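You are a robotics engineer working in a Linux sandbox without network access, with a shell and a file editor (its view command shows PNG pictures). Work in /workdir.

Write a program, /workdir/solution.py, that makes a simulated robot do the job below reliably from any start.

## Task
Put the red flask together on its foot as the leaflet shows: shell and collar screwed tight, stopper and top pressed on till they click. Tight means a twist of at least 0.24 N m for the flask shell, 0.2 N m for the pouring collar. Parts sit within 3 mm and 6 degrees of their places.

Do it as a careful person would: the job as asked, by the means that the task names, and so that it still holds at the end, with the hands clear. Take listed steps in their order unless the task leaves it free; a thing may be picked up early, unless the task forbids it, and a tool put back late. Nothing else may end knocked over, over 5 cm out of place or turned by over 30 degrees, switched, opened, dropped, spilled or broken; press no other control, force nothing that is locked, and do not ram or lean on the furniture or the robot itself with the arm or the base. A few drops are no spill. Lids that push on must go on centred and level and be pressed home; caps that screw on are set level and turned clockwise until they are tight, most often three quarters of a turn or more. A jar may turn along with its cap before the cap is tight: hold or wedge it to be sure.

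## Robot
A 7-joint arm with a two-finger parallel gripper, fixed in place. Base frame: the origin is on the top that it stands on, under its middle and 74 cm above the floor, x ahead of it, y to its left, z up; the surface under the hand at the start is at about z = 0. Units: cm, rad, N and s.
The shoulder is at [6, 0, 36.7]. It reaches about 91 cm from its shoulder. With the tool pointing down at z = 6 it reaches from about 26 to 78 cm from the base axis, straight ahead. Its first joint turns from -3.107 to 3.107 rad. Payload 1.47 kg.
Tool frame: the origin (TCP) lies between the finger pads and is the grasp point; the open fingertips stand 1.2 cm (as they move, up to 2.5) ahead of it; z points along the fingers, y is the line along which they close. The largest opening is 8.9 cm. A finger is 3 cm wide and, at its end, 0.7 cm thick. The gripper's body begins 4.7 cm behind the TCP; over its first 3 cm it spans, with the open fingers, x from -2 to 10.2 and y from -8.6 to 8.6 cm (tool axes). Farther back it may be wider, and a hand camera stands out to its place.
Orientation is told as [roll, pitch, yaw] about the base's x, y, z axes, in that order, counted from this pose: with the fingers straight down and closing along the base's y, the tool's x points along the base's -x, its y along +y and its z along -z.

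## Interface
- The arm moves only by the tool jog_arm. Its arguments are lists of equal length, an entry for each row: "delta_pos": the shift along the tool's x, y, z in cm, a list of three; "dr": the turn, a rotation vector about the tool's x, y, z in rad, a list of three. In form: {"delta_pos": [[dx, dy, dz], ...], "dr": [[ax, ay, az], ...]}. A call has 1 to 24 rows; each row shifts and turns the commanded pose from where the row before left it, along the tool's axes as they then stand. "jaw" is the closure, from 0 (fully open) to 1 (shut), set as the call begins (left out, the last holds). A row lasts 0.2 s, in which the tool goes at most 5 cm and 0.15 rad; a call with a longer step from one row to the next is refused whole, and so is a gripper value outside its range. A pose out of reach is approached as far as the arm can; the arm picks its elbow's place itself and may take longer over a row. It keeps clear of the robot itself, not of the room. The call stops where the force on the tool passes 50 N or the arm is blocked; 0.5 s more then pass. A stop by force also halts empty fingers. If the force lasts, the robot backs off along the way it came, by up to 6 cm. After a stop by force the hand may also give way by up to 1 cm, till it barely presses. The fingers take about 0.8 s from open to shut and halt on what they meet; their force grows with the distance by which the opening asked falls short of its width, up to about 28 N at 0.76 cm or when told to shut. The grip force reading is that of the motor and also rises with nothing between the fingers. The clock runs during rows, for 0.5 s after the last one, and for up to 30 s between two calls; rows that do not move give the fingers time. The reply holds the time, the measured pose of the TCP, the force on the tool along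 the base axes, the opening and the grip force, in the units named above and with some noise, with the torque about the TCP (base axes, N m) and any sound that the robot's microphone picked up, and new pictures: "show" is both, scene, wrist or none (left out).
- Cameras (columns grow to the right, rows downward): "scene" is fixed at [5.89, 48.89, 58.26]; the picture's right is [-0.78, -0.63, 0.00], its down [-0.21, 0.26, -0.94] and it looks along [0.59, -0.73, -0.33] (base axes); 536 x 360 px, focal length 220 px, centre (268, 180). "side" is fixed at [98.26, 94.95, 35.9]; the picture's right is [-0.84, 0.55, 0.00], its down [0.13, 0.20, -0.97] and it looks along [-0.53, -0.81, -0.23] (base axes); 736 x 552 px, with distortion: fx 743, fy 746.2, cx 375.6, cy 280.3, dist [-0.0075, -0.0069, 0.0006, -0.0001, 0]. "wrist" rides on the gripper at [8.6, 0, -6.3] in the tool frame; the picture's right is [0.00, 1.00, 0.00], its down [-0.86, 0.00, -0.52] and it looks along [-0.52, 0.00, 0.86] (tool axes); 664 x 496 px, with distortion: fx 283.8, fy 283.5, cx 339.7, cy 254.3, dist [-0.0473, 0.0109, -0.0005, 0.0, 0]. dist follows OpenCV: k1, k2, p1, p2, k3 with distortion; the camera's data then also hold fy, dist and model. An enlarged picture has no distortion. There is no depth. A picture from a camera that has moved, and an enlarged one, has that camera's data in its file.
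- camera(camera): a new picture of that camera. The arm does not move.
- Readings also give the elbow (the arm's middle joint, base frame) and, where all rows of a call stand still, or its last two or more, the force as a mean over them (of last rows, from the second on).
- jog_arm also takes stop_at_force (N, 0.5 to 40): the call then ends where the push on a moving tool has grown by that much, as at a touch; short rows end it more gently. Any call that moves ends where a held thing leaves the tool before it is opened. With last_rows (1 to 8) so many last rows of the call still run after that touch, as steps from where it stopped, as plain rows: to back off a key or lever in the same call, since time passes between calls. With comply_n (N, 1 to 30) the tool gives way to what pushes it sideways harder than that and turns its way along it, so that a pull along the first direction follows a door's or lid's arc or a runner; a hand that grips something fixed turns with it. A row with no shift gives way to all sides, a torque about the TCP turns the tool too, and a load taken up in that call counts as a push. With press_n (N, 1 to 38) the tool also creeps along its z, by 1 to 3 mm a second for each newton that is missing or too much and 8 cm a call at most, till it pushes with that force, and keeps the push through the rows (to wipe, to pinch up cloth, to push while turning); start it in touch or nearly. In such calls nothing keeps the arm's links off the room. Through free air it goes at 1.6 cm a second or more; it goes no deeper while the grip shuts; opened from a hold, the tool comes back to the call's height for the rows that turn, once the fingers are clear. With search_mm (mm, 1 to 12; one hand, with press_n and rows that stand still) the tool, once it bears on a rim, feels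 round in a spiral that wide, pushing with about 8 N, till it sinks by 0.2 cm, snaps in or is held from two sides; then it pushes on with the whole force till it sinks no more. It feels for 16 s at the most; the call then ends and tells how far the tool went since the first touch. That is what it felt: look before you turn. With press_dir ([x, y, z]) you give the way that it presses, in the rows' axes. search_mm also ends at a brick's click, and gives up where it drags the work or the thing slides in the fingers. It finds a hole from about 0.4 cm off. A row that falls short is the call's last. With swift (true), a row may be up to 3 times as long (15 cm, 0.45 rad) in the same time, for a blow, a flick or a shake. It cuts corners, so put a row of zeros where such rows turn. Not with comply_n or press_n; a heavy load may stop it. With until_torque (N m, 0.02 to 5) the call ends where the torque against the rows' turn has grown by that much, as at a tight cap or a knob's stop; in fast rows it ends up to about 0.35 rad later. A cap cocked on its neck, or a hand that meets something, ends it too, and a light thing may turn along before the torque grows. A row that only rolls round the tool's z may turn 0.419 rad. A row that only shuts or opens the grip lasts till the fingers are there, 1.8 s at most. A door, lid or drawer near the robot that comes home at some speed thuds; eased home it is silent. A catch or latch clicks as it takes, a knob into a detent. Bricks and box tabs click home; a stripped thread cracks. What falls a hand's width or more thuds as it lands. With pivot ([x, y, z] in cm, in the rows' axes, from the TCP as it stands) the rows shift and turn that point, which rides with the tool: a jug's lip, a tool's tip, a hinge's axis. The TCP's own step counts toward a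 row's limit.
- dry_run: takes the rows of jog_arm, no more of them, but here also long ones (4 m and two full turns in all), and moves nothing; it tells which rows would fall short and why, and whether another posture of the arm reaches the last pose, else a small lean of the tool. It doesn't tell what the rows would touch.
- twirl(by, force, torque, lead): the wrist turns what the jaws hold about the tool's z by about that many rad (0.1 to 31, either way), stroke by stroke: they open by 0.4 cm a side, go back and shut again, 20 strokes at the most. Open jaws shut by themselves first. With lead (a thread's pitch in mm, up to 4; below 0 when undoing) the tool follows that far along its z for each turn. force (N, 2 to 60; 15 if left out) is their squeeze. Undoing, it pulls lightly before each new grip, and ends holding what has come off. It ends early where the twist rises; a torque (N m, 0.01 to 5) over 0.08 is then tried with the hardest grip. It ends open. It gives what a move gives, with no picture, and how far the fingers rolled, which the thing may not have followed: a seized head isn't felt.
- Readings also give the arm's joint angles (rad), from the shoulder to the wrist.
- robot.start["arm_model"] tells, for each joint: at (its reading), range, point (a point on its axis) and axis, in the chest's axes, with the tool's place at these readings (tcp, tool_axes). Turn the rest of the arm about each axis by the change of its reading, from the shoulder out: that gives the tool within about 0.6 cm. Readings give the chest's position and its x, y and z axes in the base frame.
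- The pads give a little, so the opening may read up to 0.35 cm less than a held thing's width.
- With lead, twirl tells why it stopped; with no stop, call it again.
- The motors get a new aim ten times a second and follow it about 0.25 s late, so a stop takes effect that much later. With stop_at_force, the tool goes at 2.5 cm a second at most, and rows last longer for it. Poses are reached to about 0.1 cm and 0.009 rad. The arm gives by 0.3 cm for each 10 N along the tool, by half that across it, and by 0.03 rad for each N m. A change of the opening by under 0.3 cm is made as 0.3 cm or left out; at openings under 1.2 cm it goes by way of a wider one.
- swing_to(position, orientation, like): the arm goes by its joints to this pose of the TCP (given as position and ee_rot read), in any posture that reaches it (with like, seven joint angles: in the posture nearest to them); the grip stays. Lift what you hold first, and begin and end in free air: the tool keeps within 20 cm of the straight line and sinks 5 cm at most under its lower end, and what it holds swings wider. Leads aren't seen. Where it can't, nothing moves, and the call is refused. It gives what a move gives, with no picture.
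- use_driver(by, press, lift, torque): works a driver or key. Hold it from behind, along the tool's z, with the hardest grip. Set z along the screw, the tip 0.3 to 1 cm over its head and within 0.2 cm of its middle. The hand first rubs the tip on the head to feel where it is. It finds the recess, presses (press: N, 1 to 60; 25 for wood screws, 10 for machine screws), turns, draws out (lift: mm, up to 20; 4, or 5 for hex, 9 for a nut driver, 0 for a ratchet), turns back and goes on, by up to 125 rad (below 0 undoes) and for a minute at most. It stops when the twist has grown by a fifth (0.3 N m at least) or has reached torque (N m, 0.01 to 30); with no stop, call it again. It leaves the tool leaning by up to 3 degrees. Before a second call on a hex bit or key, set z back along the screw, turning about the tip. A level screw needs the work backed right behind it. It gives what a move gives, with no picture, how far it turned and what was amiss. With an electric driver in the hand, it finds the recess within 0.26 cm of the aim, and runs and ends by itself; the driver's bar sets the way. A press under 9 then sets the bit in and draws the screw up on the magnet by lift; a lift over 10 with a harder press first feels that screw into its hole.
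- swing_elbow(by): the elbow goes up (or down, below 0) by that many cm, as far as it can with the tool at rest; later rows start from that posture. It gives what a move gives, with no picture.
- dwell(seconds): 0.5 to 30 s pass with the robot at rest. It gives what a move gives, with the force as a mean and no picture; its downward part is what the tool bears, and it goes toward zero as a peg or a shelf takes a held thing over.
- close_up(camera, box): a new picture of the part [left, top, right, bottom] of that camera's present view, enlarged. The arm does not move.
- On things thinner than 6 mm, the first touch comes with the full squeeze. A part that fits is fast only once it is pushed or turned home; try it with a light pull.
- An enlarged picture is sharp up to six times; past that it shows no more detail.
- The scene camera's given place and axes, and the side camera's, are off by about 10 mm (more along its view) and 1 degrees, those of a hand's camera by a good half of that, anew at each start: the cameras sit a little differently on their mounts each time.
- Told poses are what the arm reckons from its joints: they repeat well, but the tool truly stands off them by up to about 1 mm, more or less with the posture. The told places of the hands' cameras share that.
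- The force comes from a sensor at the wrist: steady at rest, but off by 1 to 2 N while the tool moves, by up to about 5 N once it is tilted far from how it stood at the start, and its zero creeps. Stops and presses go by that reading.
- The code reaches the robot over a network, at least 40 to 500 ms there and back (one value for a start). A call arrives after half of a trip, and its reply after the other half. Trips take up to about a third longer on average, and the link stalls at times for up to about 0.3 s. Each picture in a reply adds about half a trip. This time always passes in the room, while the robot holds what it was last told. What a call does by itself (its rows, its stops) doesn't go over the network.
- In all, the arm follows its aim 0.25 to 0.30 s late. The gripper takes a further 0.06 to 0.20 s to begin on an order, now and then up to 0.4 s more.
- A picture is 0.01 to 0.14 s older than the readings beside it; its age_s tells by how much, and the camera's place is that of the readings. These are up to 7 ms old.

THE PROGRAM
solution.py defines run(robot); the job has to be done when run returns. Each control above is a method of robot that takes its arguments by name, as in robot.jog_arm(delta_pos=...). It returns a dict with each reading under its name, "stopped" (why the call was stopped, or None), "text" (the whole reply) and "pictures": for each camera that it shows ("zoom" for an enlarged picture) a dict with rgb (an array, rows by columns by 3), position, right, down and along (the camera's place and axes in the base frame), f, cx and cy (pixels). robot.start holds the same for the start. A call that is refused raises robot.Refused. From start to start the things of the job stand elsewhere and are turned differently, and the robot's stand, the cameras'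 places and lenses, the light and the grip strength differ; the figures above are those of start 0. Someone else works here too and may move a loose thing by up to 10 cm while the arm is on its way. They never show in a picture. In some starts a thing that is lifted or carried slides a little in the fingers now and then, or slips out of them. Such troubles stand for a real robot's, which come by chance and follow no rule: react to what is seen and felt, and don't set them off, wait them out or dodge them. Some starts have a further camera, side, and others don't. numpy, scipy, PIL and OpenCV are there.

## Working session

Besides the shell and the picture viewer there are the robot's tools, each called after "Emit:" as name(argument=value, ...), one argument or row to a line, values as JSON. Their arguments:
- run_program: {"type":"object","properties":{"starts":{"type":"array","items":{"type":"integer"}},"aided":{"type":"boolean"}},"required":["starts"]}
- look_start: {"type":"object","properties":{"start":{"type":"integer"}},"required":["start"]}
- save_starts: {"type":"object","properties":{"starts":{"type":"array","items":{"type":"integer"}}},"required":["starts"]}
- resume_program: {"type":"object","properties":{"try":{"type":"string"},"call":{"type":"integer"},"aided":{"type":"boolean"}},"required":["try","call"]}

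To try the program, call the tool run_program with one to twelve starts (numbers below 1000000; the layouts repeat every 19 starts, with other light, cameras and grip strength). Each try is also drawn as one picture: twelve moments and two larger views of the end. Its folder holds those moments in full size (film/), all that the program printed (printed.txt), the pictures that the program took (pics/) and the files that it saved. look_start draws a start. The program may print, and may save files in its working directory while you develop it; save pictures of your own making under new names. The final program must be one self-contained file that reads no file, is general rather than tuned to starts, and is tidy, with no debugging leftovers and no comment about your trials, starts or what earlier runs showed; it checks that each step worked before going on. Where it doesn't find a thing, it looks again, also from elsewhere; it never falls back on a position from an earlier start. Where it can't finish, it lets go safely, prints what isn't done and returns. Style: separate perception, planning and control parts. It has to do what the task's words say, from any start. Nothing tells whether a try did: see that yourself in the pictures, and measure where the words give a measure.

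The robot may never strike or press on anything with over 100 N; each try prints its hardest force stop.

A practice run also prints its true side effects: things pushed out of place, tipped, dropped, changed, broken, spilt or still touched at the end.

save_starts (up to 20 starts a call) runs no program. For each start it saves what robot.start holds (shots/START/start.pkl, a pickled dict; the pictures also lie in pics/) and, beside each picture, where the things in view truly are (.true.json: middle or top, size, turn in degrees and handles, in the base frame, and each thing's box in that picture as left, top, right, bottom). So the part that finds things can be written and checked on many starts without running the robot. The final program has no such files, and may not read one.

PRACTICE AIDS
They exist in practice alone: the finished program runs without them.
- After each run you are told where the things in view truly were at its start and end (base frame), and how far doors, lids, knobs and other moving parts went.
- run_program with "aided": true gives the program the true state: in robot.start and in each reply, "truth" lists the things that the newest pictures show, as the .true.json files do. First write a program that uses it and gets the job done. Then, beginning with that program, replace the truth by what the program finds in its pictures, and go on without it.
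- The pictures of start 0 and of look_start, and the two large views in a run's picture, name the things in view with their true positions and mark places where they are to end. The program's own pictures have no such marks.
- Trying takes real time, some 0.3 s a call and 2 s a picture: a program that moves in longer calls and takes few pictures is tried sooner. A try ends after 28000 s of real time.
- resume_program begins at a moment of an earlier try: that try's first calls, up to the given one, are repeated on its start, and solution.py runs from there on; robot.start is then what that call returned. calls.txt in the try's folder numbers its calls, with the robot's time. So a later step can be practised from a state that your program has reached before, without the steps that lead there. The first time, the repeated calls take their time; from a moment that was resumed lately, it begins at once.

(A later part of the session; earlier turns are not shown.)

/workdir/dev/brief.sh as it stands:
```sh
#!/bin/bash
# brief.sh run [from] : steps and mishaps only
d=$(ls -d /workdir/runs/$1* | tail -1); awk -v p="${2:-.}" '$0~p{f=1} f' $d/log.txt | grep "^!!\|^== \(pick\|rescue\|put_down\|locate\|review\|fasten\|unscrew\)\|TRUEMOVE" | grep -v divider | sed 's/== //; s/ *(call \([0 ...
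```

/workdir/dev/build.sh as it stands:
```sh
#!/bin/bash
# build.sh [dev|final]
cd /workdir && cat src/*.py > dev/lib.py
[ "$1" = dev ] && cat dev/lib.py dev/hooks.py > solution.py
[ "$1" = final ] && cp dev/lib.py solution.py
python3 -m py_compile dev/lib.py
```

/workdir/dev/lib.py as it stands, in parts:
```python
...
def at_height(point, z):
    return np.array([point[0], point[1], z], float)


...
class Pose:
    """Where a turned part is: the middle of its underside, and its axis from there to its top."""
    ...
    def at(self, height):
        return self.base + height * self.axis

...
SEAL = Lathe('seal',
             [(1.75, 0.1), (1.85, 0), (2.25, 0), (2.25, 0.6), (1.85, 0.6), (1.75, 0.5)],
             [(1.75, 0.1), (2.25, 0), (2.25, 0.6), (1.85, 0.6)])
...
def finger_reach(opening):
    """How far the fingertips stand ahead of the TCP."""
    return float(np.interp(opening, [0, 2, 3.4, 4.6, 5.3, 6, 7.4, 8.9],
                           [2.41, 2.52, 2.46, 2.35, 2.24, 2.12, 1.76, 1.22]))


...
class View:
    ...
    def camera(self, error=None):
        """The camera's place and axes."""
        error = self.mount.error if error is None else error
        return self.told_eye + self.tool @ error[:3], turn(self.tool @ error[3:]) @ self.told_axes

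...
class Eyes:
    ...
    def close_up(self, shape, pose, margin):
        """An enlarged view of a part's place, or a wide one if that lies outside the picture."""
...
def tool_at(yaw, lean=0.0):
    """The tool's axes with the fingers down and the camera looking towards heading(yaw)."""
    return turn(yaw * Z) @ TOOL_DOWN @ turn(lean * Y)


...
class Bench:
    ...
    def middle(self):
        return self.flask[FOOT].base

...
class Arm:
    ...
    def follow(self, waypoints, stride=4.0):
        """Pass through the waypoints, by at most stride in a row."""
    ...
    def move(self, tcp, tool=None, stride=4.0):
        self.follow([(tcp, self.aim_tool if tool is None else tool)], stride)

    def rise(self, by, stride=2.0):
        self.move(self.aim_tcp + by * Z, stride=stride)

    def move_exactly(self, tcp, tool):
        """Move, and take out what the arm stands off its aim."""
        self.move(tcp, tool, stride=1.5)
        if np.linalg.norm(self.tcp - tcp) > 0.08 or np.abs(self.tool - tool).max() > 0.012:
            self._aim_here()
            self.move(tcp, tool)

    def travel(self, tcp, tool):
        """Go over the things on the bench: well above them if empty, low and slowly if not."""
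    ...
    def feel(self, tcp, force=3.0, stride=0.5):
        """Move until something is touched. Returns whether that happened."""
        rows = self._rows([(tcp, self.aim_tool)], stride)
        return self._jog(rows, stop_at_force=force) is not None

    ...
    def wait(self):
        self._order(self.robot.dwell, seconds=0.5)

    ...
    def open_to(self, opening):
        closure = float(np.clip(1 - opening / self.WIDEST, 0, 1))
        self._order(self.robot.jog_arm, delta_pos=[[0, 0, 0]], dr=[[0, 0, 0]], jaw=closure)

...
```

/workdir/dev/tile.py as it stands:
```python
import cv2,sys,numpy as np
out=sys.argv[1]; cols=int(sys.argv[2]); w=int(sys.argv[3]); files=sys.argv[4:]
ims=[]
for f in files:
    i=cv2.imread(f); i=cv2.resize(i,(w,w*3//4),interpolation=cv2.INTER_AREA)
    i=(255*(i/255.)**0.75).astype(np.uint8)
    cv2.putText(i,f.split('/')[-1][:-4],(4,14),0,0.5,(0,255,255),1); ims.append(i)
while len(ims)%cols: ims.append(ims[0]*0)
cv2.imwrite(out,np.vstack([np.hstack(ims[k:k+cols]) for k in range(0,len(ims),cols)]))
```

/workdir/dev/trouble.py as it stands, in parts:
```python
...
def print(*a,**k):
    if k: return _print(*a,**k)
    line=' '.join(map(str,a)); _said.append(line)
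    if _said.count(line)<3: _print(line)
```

```bash
cd /workdir && dev/brief.sh 054_start225 . 1300; dev/brief.sh 054_start226 . 1500; dev/brief.sh 054_start231 . 3000;  awk '/== pick seal/{n++} n>=2&&n<=4' runs/054_start225/log.txt | grep -v "GLANCE" | sed 's/ el=\[[^]]*\]//; s/ j=\[[^]]*\]//' | cut -c1-170 | awk '/== let_go/{s=1} /== pick/{s=0} !s' | head -70
```

```text
pick cushion@37;fasten cushion@57;pick liner@64;!! EMULATED DROP liner [48.  9.  6.];!! NOW [48.0,8.4,11.5] 4;!! set_on ('it slipped out of the fingers');put_down@84;locate liner@89;review@100;fasten cushion@102;pick liner@112;fasten liner@155;pick seal@157;!! EMULATED DROP seal [55.9 23.2 14.3];!! NOW [55.9,23.1,2.7] 0;!! set_on ('it is not seen in the fingers');locate seal@183;review@193;pick seal@195;!! pick ('it is not seen in the fingers');locate seal@213;review@223;pick seal@225;!! pick ('it is not seen in the fingers');locate seal@242;review@252;pick seal@254;!! pick ('it is not seen in the fingers');locate seal@270;review@282;pick seal@288;!! pick ('it is not seen in the fingers');locate seal@306;review@316;pick seal@318;!! pick ('it is not seen in the fingers');locate seal@336;review@346;pick seal@348;!! pick ('it is not seen in the fingers');locate seal@365;review@375;pick seal@377;!! pick ('it is not seen in the fingers');locate seal@393;review@405;pick seal@407;!! pick ('it is not seen in the fingers');locate seal@425;review@436;pick seal@438;!! pick ('it is not seen in the fingers');locate seal@455;review@465;pick seal@467;!! pick ('it is not seen in the fingers');locate seal@485;review@495;pick seal@497;!! pick ('it is not seen in the fingers');locate seal@514;revie

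pick cushion@37;fasten cushion@57;pick liner@64;!! EMULATED DROP liner [49.  11.9  6. ];!! NOW [49.2,11.7,10.2] 0;!! set_on ('it slipped out of the fingers');put_down@82;   TRUEMOVE rubber cushion [49.1,11.7,3.8] [49.2,11.2,4.2] 11 during glass liner;!! put_down ('it slipped');locate liner@86;review@135;fasten cushion@137;   TRUEMOVE glass liner [50.4,20.5,5.6] [55.0,20.9,5.1] 91 during rubber cushion;   TRUEMOVE glass liner [55.0,20.9,5.1] [58.7,21.8,5.0] 92 during rubber cushion;   TRUEMOVE flask top [63.9,21.0,4.8] [64.9,21.2,4.8] 0 during rubber cushion;pick cushion@147;!! pick ('it is not seen in the fingers');locate cushion@163;fasten cushion@176;fasten cushion@186;pick cushion@197;!! pick ('the fingers met something');locate cushion@207;fasten cushion@220;fasten cushion@229;

pick cushion@52;!! EMULATED DROP cushion [57.8 16.9  6.1];!! NOW [57.8,17.3,4.0] 20;!! set_on ('it is not seen in the fingers');locate seal@79;locate cushion@87;review@98;pick cushion@98;fasten cushion@122;pick liner@130;!! EMULATED DROP liner [53.5  4.5  5.9];!! NOW [54.1,4.5,9.3] 1;!! set_on ('it slipped out of the fingers');put_down@148;   TRUEMOVE pouring collar [42.6,7.6,3.7] [40.4,7.0,3.7] 0 during glass liner;!! put_down ('it slipped');locate liner@152;review@212;rescue liner@214;!! rescue ('it is no longer where it was');locate liner@226;review@288;rescue liner@290;put_down@307;rescue liner@312;!! rescue ('the collar has been moved');locate collar@320;locate liner@329;review@378;rescue liner@380;put_down@395;pick liner@403;!! pick ('the liner has been moved');locate liner@409;review@422;pick liner@424;fasten liner@455;pick seal@457;!! EMULATED DROP seal [58.9 16.6 19.1];!! NOW [59.0,16.5,3.4] 17;!! set_on ('it is not seen in the fingers');locate seal@486;review@496;rescue seal@498;locate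 seal@510;pick seal@520;!! pick ('it is not seen in the fingers');locate seal@536;review@547;pick seal@549;!! pick ('it is no longer where it was');locate seal@559;review@569;pick seal@571;!! pick ('it is not seen in the fingers');locate seal@588;review@598;pick seal@600;!! pick ('it is not seen in the fingers');locate seal@616;review@626;pick seal@628;!! pick ('it is not seen in the fingers');locate seal@644;review@656;pick seal@658;!! pick ('it is not seen in the fingers');locate seal@674;review@684;pick seal@686;!! pick ('it is not seen in the fingers');locate seal@703;review@713;pick seal@715;!! pick ('it is not seen in the fingers');locate seal@732;review@742;pick seal@744;!! pick ('it is not seen in the fingers');locate seal@761;review@773;pick seal@775;!! pick ('it is not seen in the fingers');locate seal@793;review@803;pick seal@805;!! pick ('it is not seen in the fingers');

== pick seal (call 195)
196 jog_a jaw=0.27 n=1 t=267.2 p=[49.01,11.68,21.72] e=[0.005,-0.004,-0.792] F=[-0.4,0.3,-0.2] Tz=0.0 w=6.48 g=0.0
197 jog_a n=5 t=268.8 p=[55.96,23.11,22.84] e=[0.0,0.005,-0.792] F=[0.0,0.1,-0.1] Tz=0.0 w=6.48 g=0.1
199 jog_a n=4 t=271.1 p=[56.0,23.18,8.2] e=[0.003,0.005,-0.792] F=[-0.1,0.5,0.6] Tz=0.0 w=6.48 g=0.0
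   FIT@200 seal 0.75 ev 76 base [55.89, 23.14, 2.38] axis [0.003, -0.003, 1.0] moved [0.0, -0.08, 0.05] err [-0.01, 0.04, -0.02] tilt 0
201 jog_a n=1 t=272.4 p=[55.95,23.13,8.18] e=[0.003,0.005,-0.792] F=[-0.2,0.3,0.1] Tz=-0.01 w=6.48 g=0.1
202 jog_a n=1 t=273.2 p=[55.83,23.08,8.29] e=[0.004,0.006,-0.784] F=[-0.1,0.2,0.0] Tz=0.0 w=6.48 g=0.2
203 jog_a stop_at_force=4 n=7 t=275.2 p=[55.86,23.12,4.87] e=[0.004,0.006,-0.784] F=[0.0,0.2,0.0] Tz=-0.01 w=6.48 g=0.1
   FIT@204 seal 0.74 ev 72 base [55.91, 23.16, 2.38] axis [0.004, -0.003, 1.0] moved [0.0, 0.03, 0.0] err [0.01, 0.06, -0.02] tilt 0
205 jog_a n=1 t=276.4 p=[55.87,23.2,4.87] e=[0.004,0.006,-0.784] F=[0.1,0.5,-0.2] Tz=0.0 w=6.48 g=0.1
206 jog_a jaw=0.44 n=1 t=277.7 p=[55.96,23.16,4.86] e=[0.004,0.006,-0.784] F=[0.0,0.3,0.0] Tz=-0.01 w=5.0 g=0.2
207 jog_a stop_at_force=1.5 n=4 t=278.9 p=[55.94,23.18,4.69] e=[0.002,0.006,-0.784] F=[-0.5,0.2,0.4] Tz=-0.01 w=5.0 g=0.5 TOUCH
208 jog_a jaw=0.52 n=1 t=280.4 p=[55.99,23.18,4.75] e=[0.002,0.004,-0.784] F=[0.6,0.9,2.4] Tz=0.0 w=4.33 g=0.7
209 jog_a n=7 t=282.4 p=[55.94,23.09,6.49] e=[0.002,0.006,-0.784] F=[-0.2,0.3,0.3] Tz=-0.02 w=4.28 g=0.1
   FIT@210 seal 0.50 ev 19 base [55.7, 23.45, 3.06] axis [-0.033, 0.04, 0.999] moved [0.37, 0.15, 1.06] err [-0.21, 0.36, 0.66] tilt 0
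   FIT@210 seal 0.50 ev 20 base [55.72, 23.42, 3.02] axis [-0.04, 0.047, 0.998] moved [0.49, 0.15, 1.11] err [-0.19, 0.34, 0.62] tilt 0
   FIT@210 seal 0.36 ev -10 base [55.13, 23.78, 3.59] axis [0.111, -0.104, 0.988] moved [0.87, -0.02, 0.56] err [-0.74, 0.65, 1.18] tilt 0
   FIT@210 seal 0.72 ev 67 base [55.78, 23.37, 2.64] axis [0.025, -0.023, 0.999] moved [0.25, 0.15, 0.68] err [-0.11, 0.26, 0.24] tilt 0
!! pick Mishap('it is not seen in the fingers')
== pick seal (call 225)
226 jog_a jaw=0.27 n=1 t=306.7 p=[49.13,11.67,21.8] e=[0.0,-0.002,-0.783] F=[0.0,0.2,-0.2] Tz=0.0 w=6.48 g=0.0
227 jog_a n=5 t=308.3 p=[55.91,23.24,22.96] e=[0.0,0.004,-0.782] F=[0.2,-0.1,0.1] Tz=-0.01 w=6.48 g=0.0
229 jog_a n=4 t=310.6 p=[55.91,23.22,8.25] e=[0.003,0.003,-0.782] F=[-0.3,0.2,0.2] Tz=0.0 w=6.48 g=0.0
   FIT@230 seal 0.74 ev 74 base [55.91, 23.22, 2.39] axis [0.003, -0.004, 1.0] moved [0.03, -0.02, 0.05] err [0.02, 0.12, -0.01] tilt 0
231 jog_a n=1 t=311.9 p=[55.87,23.21,8.21] e=[0.003,0.005,-0.782] F=[-0.1,0.2,-0.4] Tz=-0.01 w=6.48 g=0.1
232 jog_a n=1 t=312.7 p=[55.95,23.17,8.32] e=[0.003,0.005,-0.782] F=[-0.1,0.2,-0.3] Tz=-0.01 w=6.48 g=0.0
233 jog_a stop_at_force=4 n=7 t=314.7 p=[55.93,23.2,4.92] e=[0.003,0.003,-0.782] F=[0.0,0.3,-0.1] Tz=-0.01 w=6.48 g=0.1
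   FIT@234 seal 0.73 ev 71 base [55.93, 23.2, 2.4] axis [0.004, -0.003, 1.0] moved [-0.02, -0.0, -0.01] err [0.03, 0.1, -0.0] tilt 0
235 jog_a jaw=0.44 n=1 t=316.9 p=[55.92,23.19,4.93] e=[0.004,0.005,-0.791] F=[-0.2,0.5,-0.2] Tz=-0.01 w=5.0 g=0.0
236 jog_a stop_at_force=1.5 n=4 t=318.2 p=[55.92,23.22,4.7] e=[0.002,0.003,-0.791] F=[-0.5,0.2,0.5] Tz=-0.01 w=5.0 g=0.4 TOUCH
237 jog_a jaw=0.52 n=1 t=319.2 p=[55.96,23.24,4.77] e=[0.002,0.003,-0.791] F=[-0.2,0.2,2.1] Tz=-0.02 w=4.35 g=1.0
238 jog_a n=7 t=321.2 p=[55.87,23.13,6.49] e=[0.002,0.005,-0.791] F=[0.1,0.1,0.0] Tz=-0.01 w=4.28 g=0.0
   FIT@239 seal 0.50 ev 18 base [55.7, 23.5, 3.12] axis [-0.029, 0.038, 0.999] moved [0.38, 0.19, 1.0] err [-0.21, 0.31, 0.72] tilt 0
   FIT@239 seal 0.50 ev 20 base [55.74, 23.47, 3.06] axis [-0.038, 0.047, 0.998] moved [0.47, 0.19, 1.08] err [-0.17, 0.28, 0.66] tilt 0
   FIT@239 seal 0.71 ev 63 base [55.79, 23.42, 2.7] axis [0.028, -0.027, 0.999] moved [0.11, 0.2, 1.43] err [-0.1, 0.21, 0.3] tilt 0
!! pick Mishap('it is not seen in the fingers')
== pick seal (call 254)
255 jog_a jaw=0.27 n=1 t=347.0 p=[49.21,11.77,21.82] e=[-0.002,0.0,-0.784] F=[0.0,0.1,-0.1] Tz=0.0 w=6.48 g=0.1
256 jog_a n=5 t=348.7 p=[56.03,23.29,22.96] e=[-0.004,0.0,-0.786] F=[-0.1,0.1,-0.1] Tz=0.0 w=6.48 g=0.0
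258 jog_a n=4 t=350.9 p=[56.02,23.35,8.19] e=[-0.002,0.002,-0.784] F=[0.0,0.1,0.1] Tz=0.0 w=6.48 g=0.0
   FIT@259 seal 0.75 ev 75 base [55.93, 23.26, 2.4] axis [0.003, -0.004, 1.0] moved [0.01, -0.03, 0.05] err [0.03, 0.06, 0.0] tilt 0
260 jog_a n=1 t=352.2 p=[55.97,23.29,8.22] e=[-0.002,0.0,-0.784] F=[0.1,0.3,-0.3] Tz=0.0 w=6.48 g=0.1
261 jog_a stop_at_force=4 n=7 t=354.3 p=[55.94,23.31,4.82] e=[-0.002,0.0,-0.784] F=[0.2,0.3,0.0] Tz=-0.01 w=6.48 g=0.0
   FIT@262 seal 0.73 ev 71 base [55.93, 23.28, 2.38] axis [0.004, -0.003, 1.0] moved [0.02, 0.02, 0.02] err [0.03, 0.08, -0.02] tilt 0
263 jog_a jaw=0.44 n=1 t=355.7 p=[55.94,23.31,4.83] e=[-0.002,0.0,-0.784] F=[0.0,0.3,0.0] Tz=-0.01 w=5.0 g=0.1
264 jog_a stop_at_force=1.5 n=4 t=356.9 p=[55.96,23.32,4.69] e=[-0.002,0.0,-0.785] F=[-0.3,0.4,0.2] Tz=0.0 w=5.0 g=0.0 TOUCH
265 jog_a jaw=0.52 n=1 t=358.0 p=[56.0,23.34,4.76] e=[0.0,0.0,-0.785] F=[0.7,0.9,1.4] Tz=0.0 w=4.33 g=0.2
266 jog_a n=7 t=360.0 p=[55.93,23.24,6.42] e=[-0.002,0.0,-0.784] F=[-0.3,0.2,-0.1] Tz=0.0 w=4.28 g=0.1
   FIT@267 seal 0.50 ev 18 base [55.71, 23.6, 3.09] axis [-0.029, 0.039, 0.999] moved [0.39, 0.19, 0.95] err [-0.3, 0.31, 0.69] tilt 0
   FIT@267 seal 0.43 ev 3 base [55.65, 23.57, 3.1] axis [0.013, 0.062, 0.998] moved [0.57, 0.13, 0.96] err [-0.35, 0.29, 0.7] tilt 0
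   FIT@267 seal 0.71 ev 64 base [55.81, 23.51, 2.67] axis [0.028, -0.026, 0.999] moved [0.12, 0.21, 1.39] err [-0.18, 0.21, 0.27] tilt 0
!! pick Mishap('it is not seen in the fingers')
```

```bash
cd /workdir && cat > /tmp/exp.py <<'E'
def TS(robot):
    for t in robot.camera(camera='wrist')['truth']:
        if 'seal' in t['name']: return t
def experiment(job,robot):
    a,b,c=job.arm,job.bench,job.carrier; g=b.middle[2]
    def true():
        t=TS(robot); return np.array(t['centre']),t['tilt']
    def attempt(tag,off,pre,ask):
        a.open_to(pre); p,_=true(); tool=tool_at(b.yaw); y=tool[:,1]
        a.move_exactly(at_height(p+off*y,g+finger_reach(pre)+1.2),tool)
        a.feel(a.aim_tcp-1.8*Z,force=1.5,stride=0.2); z0=a.tcp[2]
        a.rise(0.12)
        a.open_to(ask); w0,g0=a.opening,a.squeeze
        a.follow([(a.aim_tcp+0.15*k*Z,a.aim_tool) for k in (1,2,3,4,5,8,12)],1)
        q,tilt=true(); a.wait(); a.wait(); q2,_=true()
        print(tag,ask,'touch',round(z0-g,2),'w',w0,g0,'->',a.opening,a.squeeze,'seal up',round(q[2]-p[2],2),round(q2[2]-p[2],2),'off',np.round((q-a.tcp)@a.tool,2),'tilt',tilt)
        job.scout.eyes.close_up(SEAL,Pose(q-0.3*Z),0.5)
        a.move(a.aim_tcp-1.6*Z,stride=0.5); a.open_to(pre); a.rise(2)
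    a.open_to(6); a.travel(b.loose[SEAL].at(6),tool_at(b.yaw))
    for ask in (4.4,4.2,4.1,4.0,3.8): attempt('outer',0,5.2,ask)
    for ask in (1.25,1.0,0.6,0): attempt('wall',1.6,2.2,ask)
E
python3 dev/res.py 054_start225 195 /tmp/exp.py
```

```text
(no output)
```

Emit:
resume_program(
  try="054_start225",
  call=195,
  aided=true,
)

```text
start 225: the program ran to its end; ended at 407 s after 143 calls; force stops 0; side effects: fk seal is still touched; picture: runs/055_start225/film.png
truly, at the start (base frame, cm): rubber cushion middle [54.0, 25.2, 3.3], turned -135.0 degrees; glass liner middle [44.4, -1.3, 9.3], turned -135.0 degrees; neck seal middle [60.7, 31.2, 3.7], turned -135.0 degrees; flask shell middle [36.6, -9.1, 9.8], turned -135.0 degrees; pouring collar middle [35.6, 7.6, 3.7], turned -135.0 degrees; flask stopper middle [29.2, 1.2, 4.2], turned -135.0 degrees; flask top middle [63.9, 21.0, 4.8], turned -135.0 degrees; flask foot middle [49.0, 11.8, 3.5], turned -135.0 degrees; flask board middle [49.0, 11.8, 1.8], turned -135.0 degrees; flask leaflet middle [84.3, 10.7, 13.3], turned -135.0 degrees
truly, at the end (base frame, cm): rubber cushion middle [49.1, 11.8, 3.8], turned -119.0 degrees; glass liner middle [49.2, 11.7, 10.2], turned -54.0 degrees; neck seal middle [55.6, 22.8, 4.9], turned -140.0 degrees; flask shell middle [36.6, -9.1, 9.8], turned -135.0 degrees; pouring collar middle [35.6, 7.6, 3.7], turned -135.0 degrees; flask stopper middle [29.2, 1.2, 4.2], turned -135.0 degrees; flask top middle [63.9, 21.0, 4.8], turned -135.0 degrees; flask foot middle [49.1, 11.8, 3.5], turned -135.0 degrees; flask board middle [49.0, 11.8, 1.8], turned -135.0 degrees; flask leaflet middle [84.3, 10.7, 13.3], turned -135.0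 degrees
outer 4.4 touch 2.27 w 4.44 1.0 -> 4.4 0.1 seal up 0.0 0.0 off [0.11 0.02 3.91] tilt 0
outer 4.2 touch 2.25 w 4.24 0.6 -> 4.2 0.0 seal up 0.0 0.0 off [0.01 0.07 3.85] tilt 0
outer 4.1 touch 2.24 w 4.16 1.1 -> 4.12 0.1 seal up 0.0 0.0 off [ 0.05 -0.02  3.87] tilt 0
outer 4.0 touch 2.25 w 4.07 1.5 -> 4.05 0.0 seal up 0.0 0.0 off [-0.09  0.06  3.8 ] tilt 0
outer 3.8 touch 2.25 w 3.92 1.9 -> 3.84 0.1 seal up 0.0 0.0 off [0.11 0.09 3.81] tilt 0
wall 1.25 touch 2.52 w 1.25 0.0 -> 1.25 0.5 seal up 1.8 1.8 off [ 0.   -1.6   2.29] tilt 0
wall 1.0 touch 2.53 w 1.25 4.3 -> 1.25 4.7 seal up 1.8 1.8 off [-0.   -1.6   2.33] tilt 0
wall 0.6 touch 2.54 w 1.2 17.1 -> 1.2 15.6 seal up 1.8 1.8 off [-0.07 -1.62  2.34] tilt 1
wall 0 touch 2.53 w 1.2 27.8 -> 1.2 27.9 seal up 1.8 1.8 off [-0.01 -1.65  2.33] tilt 0
```

```bash
cd /workdir && ls runs/055_start225/pics/*zoom.png | tail -4; python3 dev/tile.py /tmp/t.png 3 420 $(ls runs/055_start225/pics/*zoom.png | tail -4) $(ls runs/055_start225/film/* | tail -2); tail -22 runs/055_start225/log.txt | sed 's/ el=\[[^]]*\]//; s/ j=\[[^]]*\]//' | cut -c1-200
```

```text
runs/055_start225/pics/326_zoom.png
runs/055_start225/pics/343_zoom.png
runs/055_start225/pics/360_zoom.png
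runs/055_start225/pics/376_zoom.png
114 jog_a n=1 t=380.1 p=[57.22,24.41,6.15] e=[-0.001,0.005,-0.787] F=[0.0,0.3,-0.2] Tz=0.0 w=2.2 g=0.1
115 jog_a stop_at_force=1.5 n=9 t=382.3 p=[57.22,24.38,4.93] e=[-0.001,0.005,-0.787] F=[-0.1,0.3,0.4] Tz=-0.01 w=2.2 g=0.1 TOUCH
116 jog_a n=1 t=383.1 p=[57.19,24.38,5.03] e=[-0.001,0.005,-0.787] F=[0.2,0.4,0.1] Tz=-0.01 w=2.2 g=0.0
117 jog_a jaw=0.93 n=1 t=384.4 p=[57.19,24.37,5.02] e=[-0.001,0.005,-0.787] F=[-0.1,0.1,0.2] Tz=0.0 w=1.2 g=17.1
118 jog_a n=7 t=386.4 p=[57.2,24.38,6.87] e=[-0.001,0.005,-0.787] F=[0.0,0.6,-0.5] Tz=-0.01 w=1.2 g=15.4
120 dwell seconds=0.5 t=387.6 p=[57.21,24.39,6.84] e=[-0.001,0.005,-0.787] F=[0.0,0.4,-0.3] Tz=-0.01 w=1.2 g=14.8
121 dwell seconds=0.5 t=388.8 p=[57.21,24.39,6.84] e=[-0.001,0.005,-0.787] F=[0.1,0.3,-0.2] Tz=0.0 w=1.2 g=15.6
124 jog_a n=4 t=390.5 p=[57.2,24.43,5.21] e=[-0.001,0.005,-0.787] F=[-0.1,0.3,-0.1] Tz=0.0 w=1.2 g=14.9
125 jog_a jaw=0.75 n=1 t=391.7 p=[57.19,24.42,5.21] e=[-0.001,0.005,-0.787] F=[-0.1,0.4,-0.2] Tz=0.01 w=2.16 g=0.0
126 jog_a n=1 t=392.7 p=[57.17,24.41,7.27] e=[-0.001,0.005,-0.787] F=[0.1,0.3,-0.1] Tz=0.0 w=2.16 g=0.0
127 jog_a jaw=0.75 n=1 t=393.5 p=[57.19,24.42,7.26] e=[-0.001,0.005,-0.787] F=[0.1,0.7,-0.5] Tz=-0.01 w=2.16 g=0.0
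129 jog_a n=1 t=394.5 p=[57.25,24.39,6.05] e=[0.0,0.005,-0.787] F=[0.0,0.3,-0.2] Tz=-0.01 w=2.16 g=0.1
130 jog_a stop_at_force=1.5 n=9 t=396.9 p=[57.16,24.42,4.92] e=[-0.001,0.005,-0.787] F=[-0.3,0.2,0.4] Tz=-0.01 w=2.16 g=0.0 TOUCH
131 jog_a n=1 t=397.7 p=[57.14,24.44,5.03] e=[-0.001,0.005,-0.787] F=[0.0,0.5,-0.1] Tz=0.0 w=2.16 g=0.1
132 jog_a jaw=1.0 n=1 t=399.0 p=[57.14,24.43,5.02] e=[-0.001,0.005,-0.787] F=[-0.2,0.3,-0.1] Tz=0.0 w=1.2 g=27.8
133 jog_a n=7 t=401.0 p=[57.16,24.35,6.82] e=[-0.001,0.005,-0.787] F=[-0.1,0.5,-0.6] Tz=-0.01 w=1.2 g=27.8
135 dwell seconds=0.5 t=402.2 p=[57.17,24.37,6.83] e=[-0.001,0.005,-0.787] F=[0.0,0.4,-0.5] Tz=-0.01 w=1.2 g=28.2
136 dwell seconds=0.5 t=403.4 p=[57.17,24.37,6.83] e=[-0.001,0.005,-0.787] F=[0.0,0.5,-0.5] Tz=-0.01 w=1.2 g=27.9
139 jog_a n=4 t=405.1 p=[57.19,24.42,5.2] e=[-0.001,0.005,-0.787] F=[0.1,0.3,-0.1] Tz=0.01 w=1.2 g=28.1
140 jog_a jaw=0.75 n=1 t=406.4 p=[57.19,24.42,5.19] e=[-0.001,0.005,-0.787] F=[0.1,0.5,-0.3] Tz=0.0 w=2.2 g=0.0
141 jog_a n=1 t=407.3 p=[57.18,24.35,7.21] e=[-0.001,0.005,-0.787] F=[-0.2,0.2,0.0] Tz=-0.01 w=2.2 g=0.0
cpu 0.850559321
```

View /tmp/t.png

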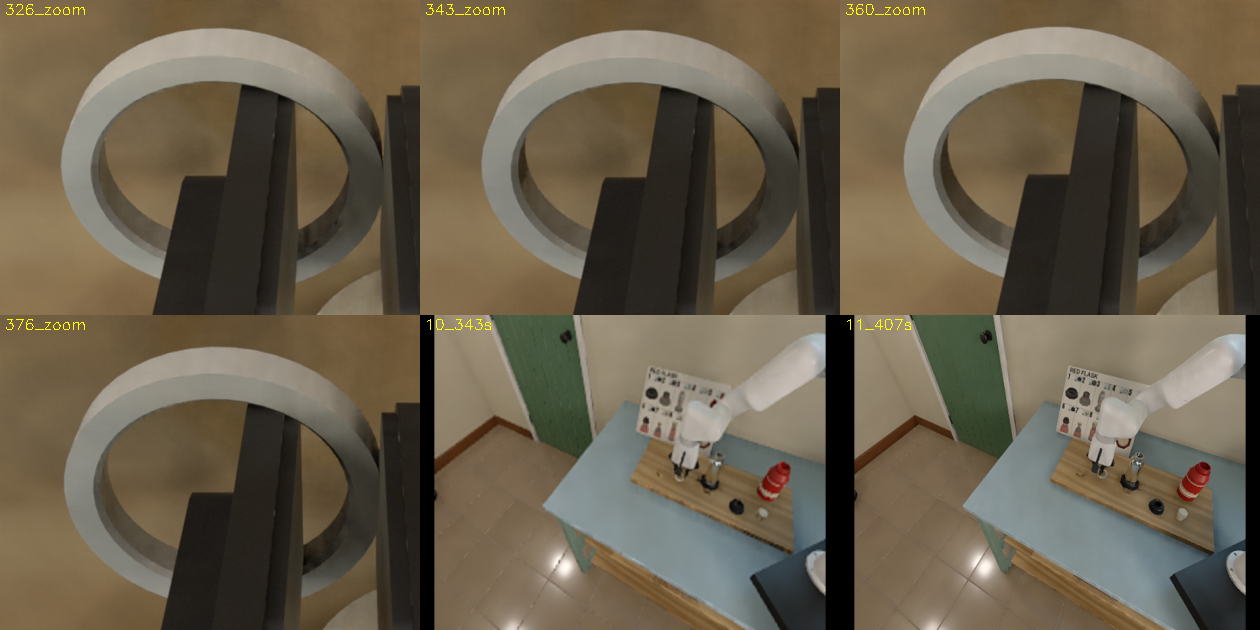

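```bash
cd /workdir && cat > /tmp/exp.py <<'E'
def TS(robot):
    for t in robot.camera(camera='wrist')['truth']:
        if 'seal' in t['name']: return t
def experiment(job,robot):
    a,b,c=job.arm,job.bench,job.carrier; g=b.middle[2]
    def true():
        t=TS(robot); return np.array(t['centre']),t['tilt']
    def attempt(lean,cx,off,pre,ask,clear=0.12):
        a.open_to(pre); p,_=true(); tool=tool_at(b.yaw,lean); y=tool[:,1]
        tcp=at_height(p+off*y,g)-tool@[-cx*np.sign(lean),0,finger_reach(ask)]
        corners=tcp+np.array([[x,0,finger_reach(pre)] for x in (-1.5,1.5)])@tool.T
        tcp=tcp+(g+clear-corners[:,2].min())*Z
        a.move_exactly(tcp+2*Z,tool)
        hit=a.feel(tcp,force=3,stride=0.4)
        a.open_to(ask); w0,g0=a.opening,a.squeeze
        a.follow([(a.aim_tcp+0.15*k*Z,a.aim_tool) for k in (1,2,3,4,5,8,12)],1)
        q,tilt=true(); a.wait(); a.wait(); q2,_=true()
        job.scout.eyes.close_up(SEAL,Pose(q-0.3*Z),0.5); off_=np.round((q-a.tcp)@a.tool,2)
        a.move(a.aim_tcp-1.6*Z,stride=0.5); a.open_to(pre); a.rise(2.5)
        print(lean,cx,ask,'hit',hit,'w',w0,g0,'seal up',round(q[2]-p[2],2),round(q2[2]-p[2],2),'off',off_,'tilt',tilt,'after',true())
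    a.open_to(6); a.travel(b.loose[SEAL].at(6),tool_at(b.yaw))
    for lean in (-0.55,0.55):
        for cx,ask in ((1.2,0.35),(1.2,0),(1.4,0.35),(1.0,0.35)): attempt(lean,cx,1.95,2.0,ask)
    for lean in (0.275,-0.275): attempt(lean,0.7,1.85,2.0,0.5)
    for k in range(3): attempt(0,0,1.6,2.2,1.0,0.12+0.1*k)
E
python3 dev/res.py 054_start225 195 /tmp/exp.py
```

```text
(no output)
```

Emit:
resume_program(
  try="054_start225",
  call=195,
  aided=true,
)

```text
start 225: the program ran to its end; ended at 477 s after 208 calls; force stops 0; side effects: fk seal is still touched; picture: runs/056_start225/film.png
truly, at the start (base frame, cm): rubber cushion middle [54.0, 25.2, 3.3], turned -135.0 degrees; glass liner middle [44.4, -1.3, 9.3], turned -135.0 degrees; neck seal middle [60.7, 31.2, 3.7], turned -135.0 degrees; flask shell middle [36.6, -9.1, 9.8], turned -135.0 degrees; pouring collar middle [35.6, 7.6, 3.7], turned -135.0 degrees; flask stopper middle [29.2, 1.2, 4.2], turned -135.0 degrees; flask top middle [63.9, 21.0, 4.8], turned -135.0 degrees; flask foot middle [49.0, 11.8, 3.5], turned -135.0 degrees; flask board middle [49.0, 11.8, 1.8], turned -135.0 degrees; flask leaflet middle [84.3, 10.7, 13.3], turned -135.0 degrees
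truly, at the end (base frame, cm): rubber cushion middle [49.1, 11.8, 3.8], turned -119.0 degrees; glass liner middle [49.1, 11.7, 10.2], turned -54.0 degrees; neck seal middle [54.3, 23.1, 5.4], turned -170.0 degrees; flask shell middle [36.6, -9.1, 9.8], turned -135.0 degrees; pouring collar middle [35.6, 7.6, 3.7], turned -135.0 degrees; flask stopper middle [29.2, 1.2, 4.2], turned -135.0 degrees; flask top middle [63.9, 21.0, 4.8], turned -135.0 degrees; flask foot middle [49.1, 11.8, 3.5], turned -135.0 degrees; flask board middle [49.0, 11.8, 1.8], turned -135.0 degrees; flask leaflet middle [84.3, 10.7, 13.3], turned -135.0 degrees
-0.55 1.2 0.35 hit False w 0.41 3.8 seal up 1.8 1.8 off [ 1.47 -2.03  2.29] tilt 0 after (array([55.6, 23.5,  2.7]), 0)
-0.55 1.2 0 hit False w 0.41 25.3 seal up 1.8 1.8 off [ 1.28 -1.98  2.42] tilt 0 after (array([55.6, 23.6,  2.7]), 0)
-0.55 1.4 0.35 hit False w 0.41 4.1 seal up 1.9 1.9 off [ 1.2 -2.   2.4] tilt 0 after (array([55.6, 23.6,  2.7]), 0)
-0.55 1.0 0.35 hit False w 0.43 4.0 seal up 1.8 1.8 off [ 1.16 -1.99  2.46] tilt 0 after (array([55.5, 23.7,  2.7]), 0)
0.55 1.2 0.35 hit False w 0.41 3.6 seal up 1.8 1.8 off [-1.3  -1.94  2.41] tilt 0 after (array([55.5, 23.6,  2.7]), 0)
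0.55 1.2 0 hit False w 0.41 25.6 seal up 1.8 1.8 off [-1.24 -1.94  2.34] tilt 0 after (array([55.5, 23.6,  2.7]), 0)
0.55 1.4 0.35 hit False w 0.41 3.9 seal up 1.8 1.8 off [-1.39 -1.94  2.27] tilt 0 after (array([55.5, 23.6,  2.7]), 0)
0.55 1.0 0.35 hit False w 0.43 4.0 seal up 1.8 1.8 off [-1.15 -1.93  2.49] tilt 0 after (array([55.6, 23.5,  2.7]), 0)
0.275 0.7 0.5 hit False w 0.6 0.1 seal up 0.0 0.0 off [-1.35 -1.9   4.32] tilt 0 after (array([55.6, 23.5,  2.7]), 0)
-0.275 0.7 0.5 hit False w 0.48 24.8 seal up 1.8 1.8 off [ 1.28 -1.96  2.43] tilt 0 after (array([55.1, 23.8,  2.7]), 0)
0 0 1.0 hit False w 1.25 5.6 seal up 1.8 1.8 off [ 0.04 -1.61  2.33] tilt 0 after (array([54.7, 23.4,  5.4]), 1)
0 0 1.0 hit False w 1.25 6.0 seal up -0.9 -0.9 off [-0.02 -1.62  2.41] tilt 0 after (array([54.7, 23.5,  2.7]), 0)
0 0 1.0 hit False w 1.25 5.7 seal up 1.9 1.8 off [-0.05 -1.55  2.43] tilt 0 after (array([54.3, 23.1,  5.4]), 0)
```

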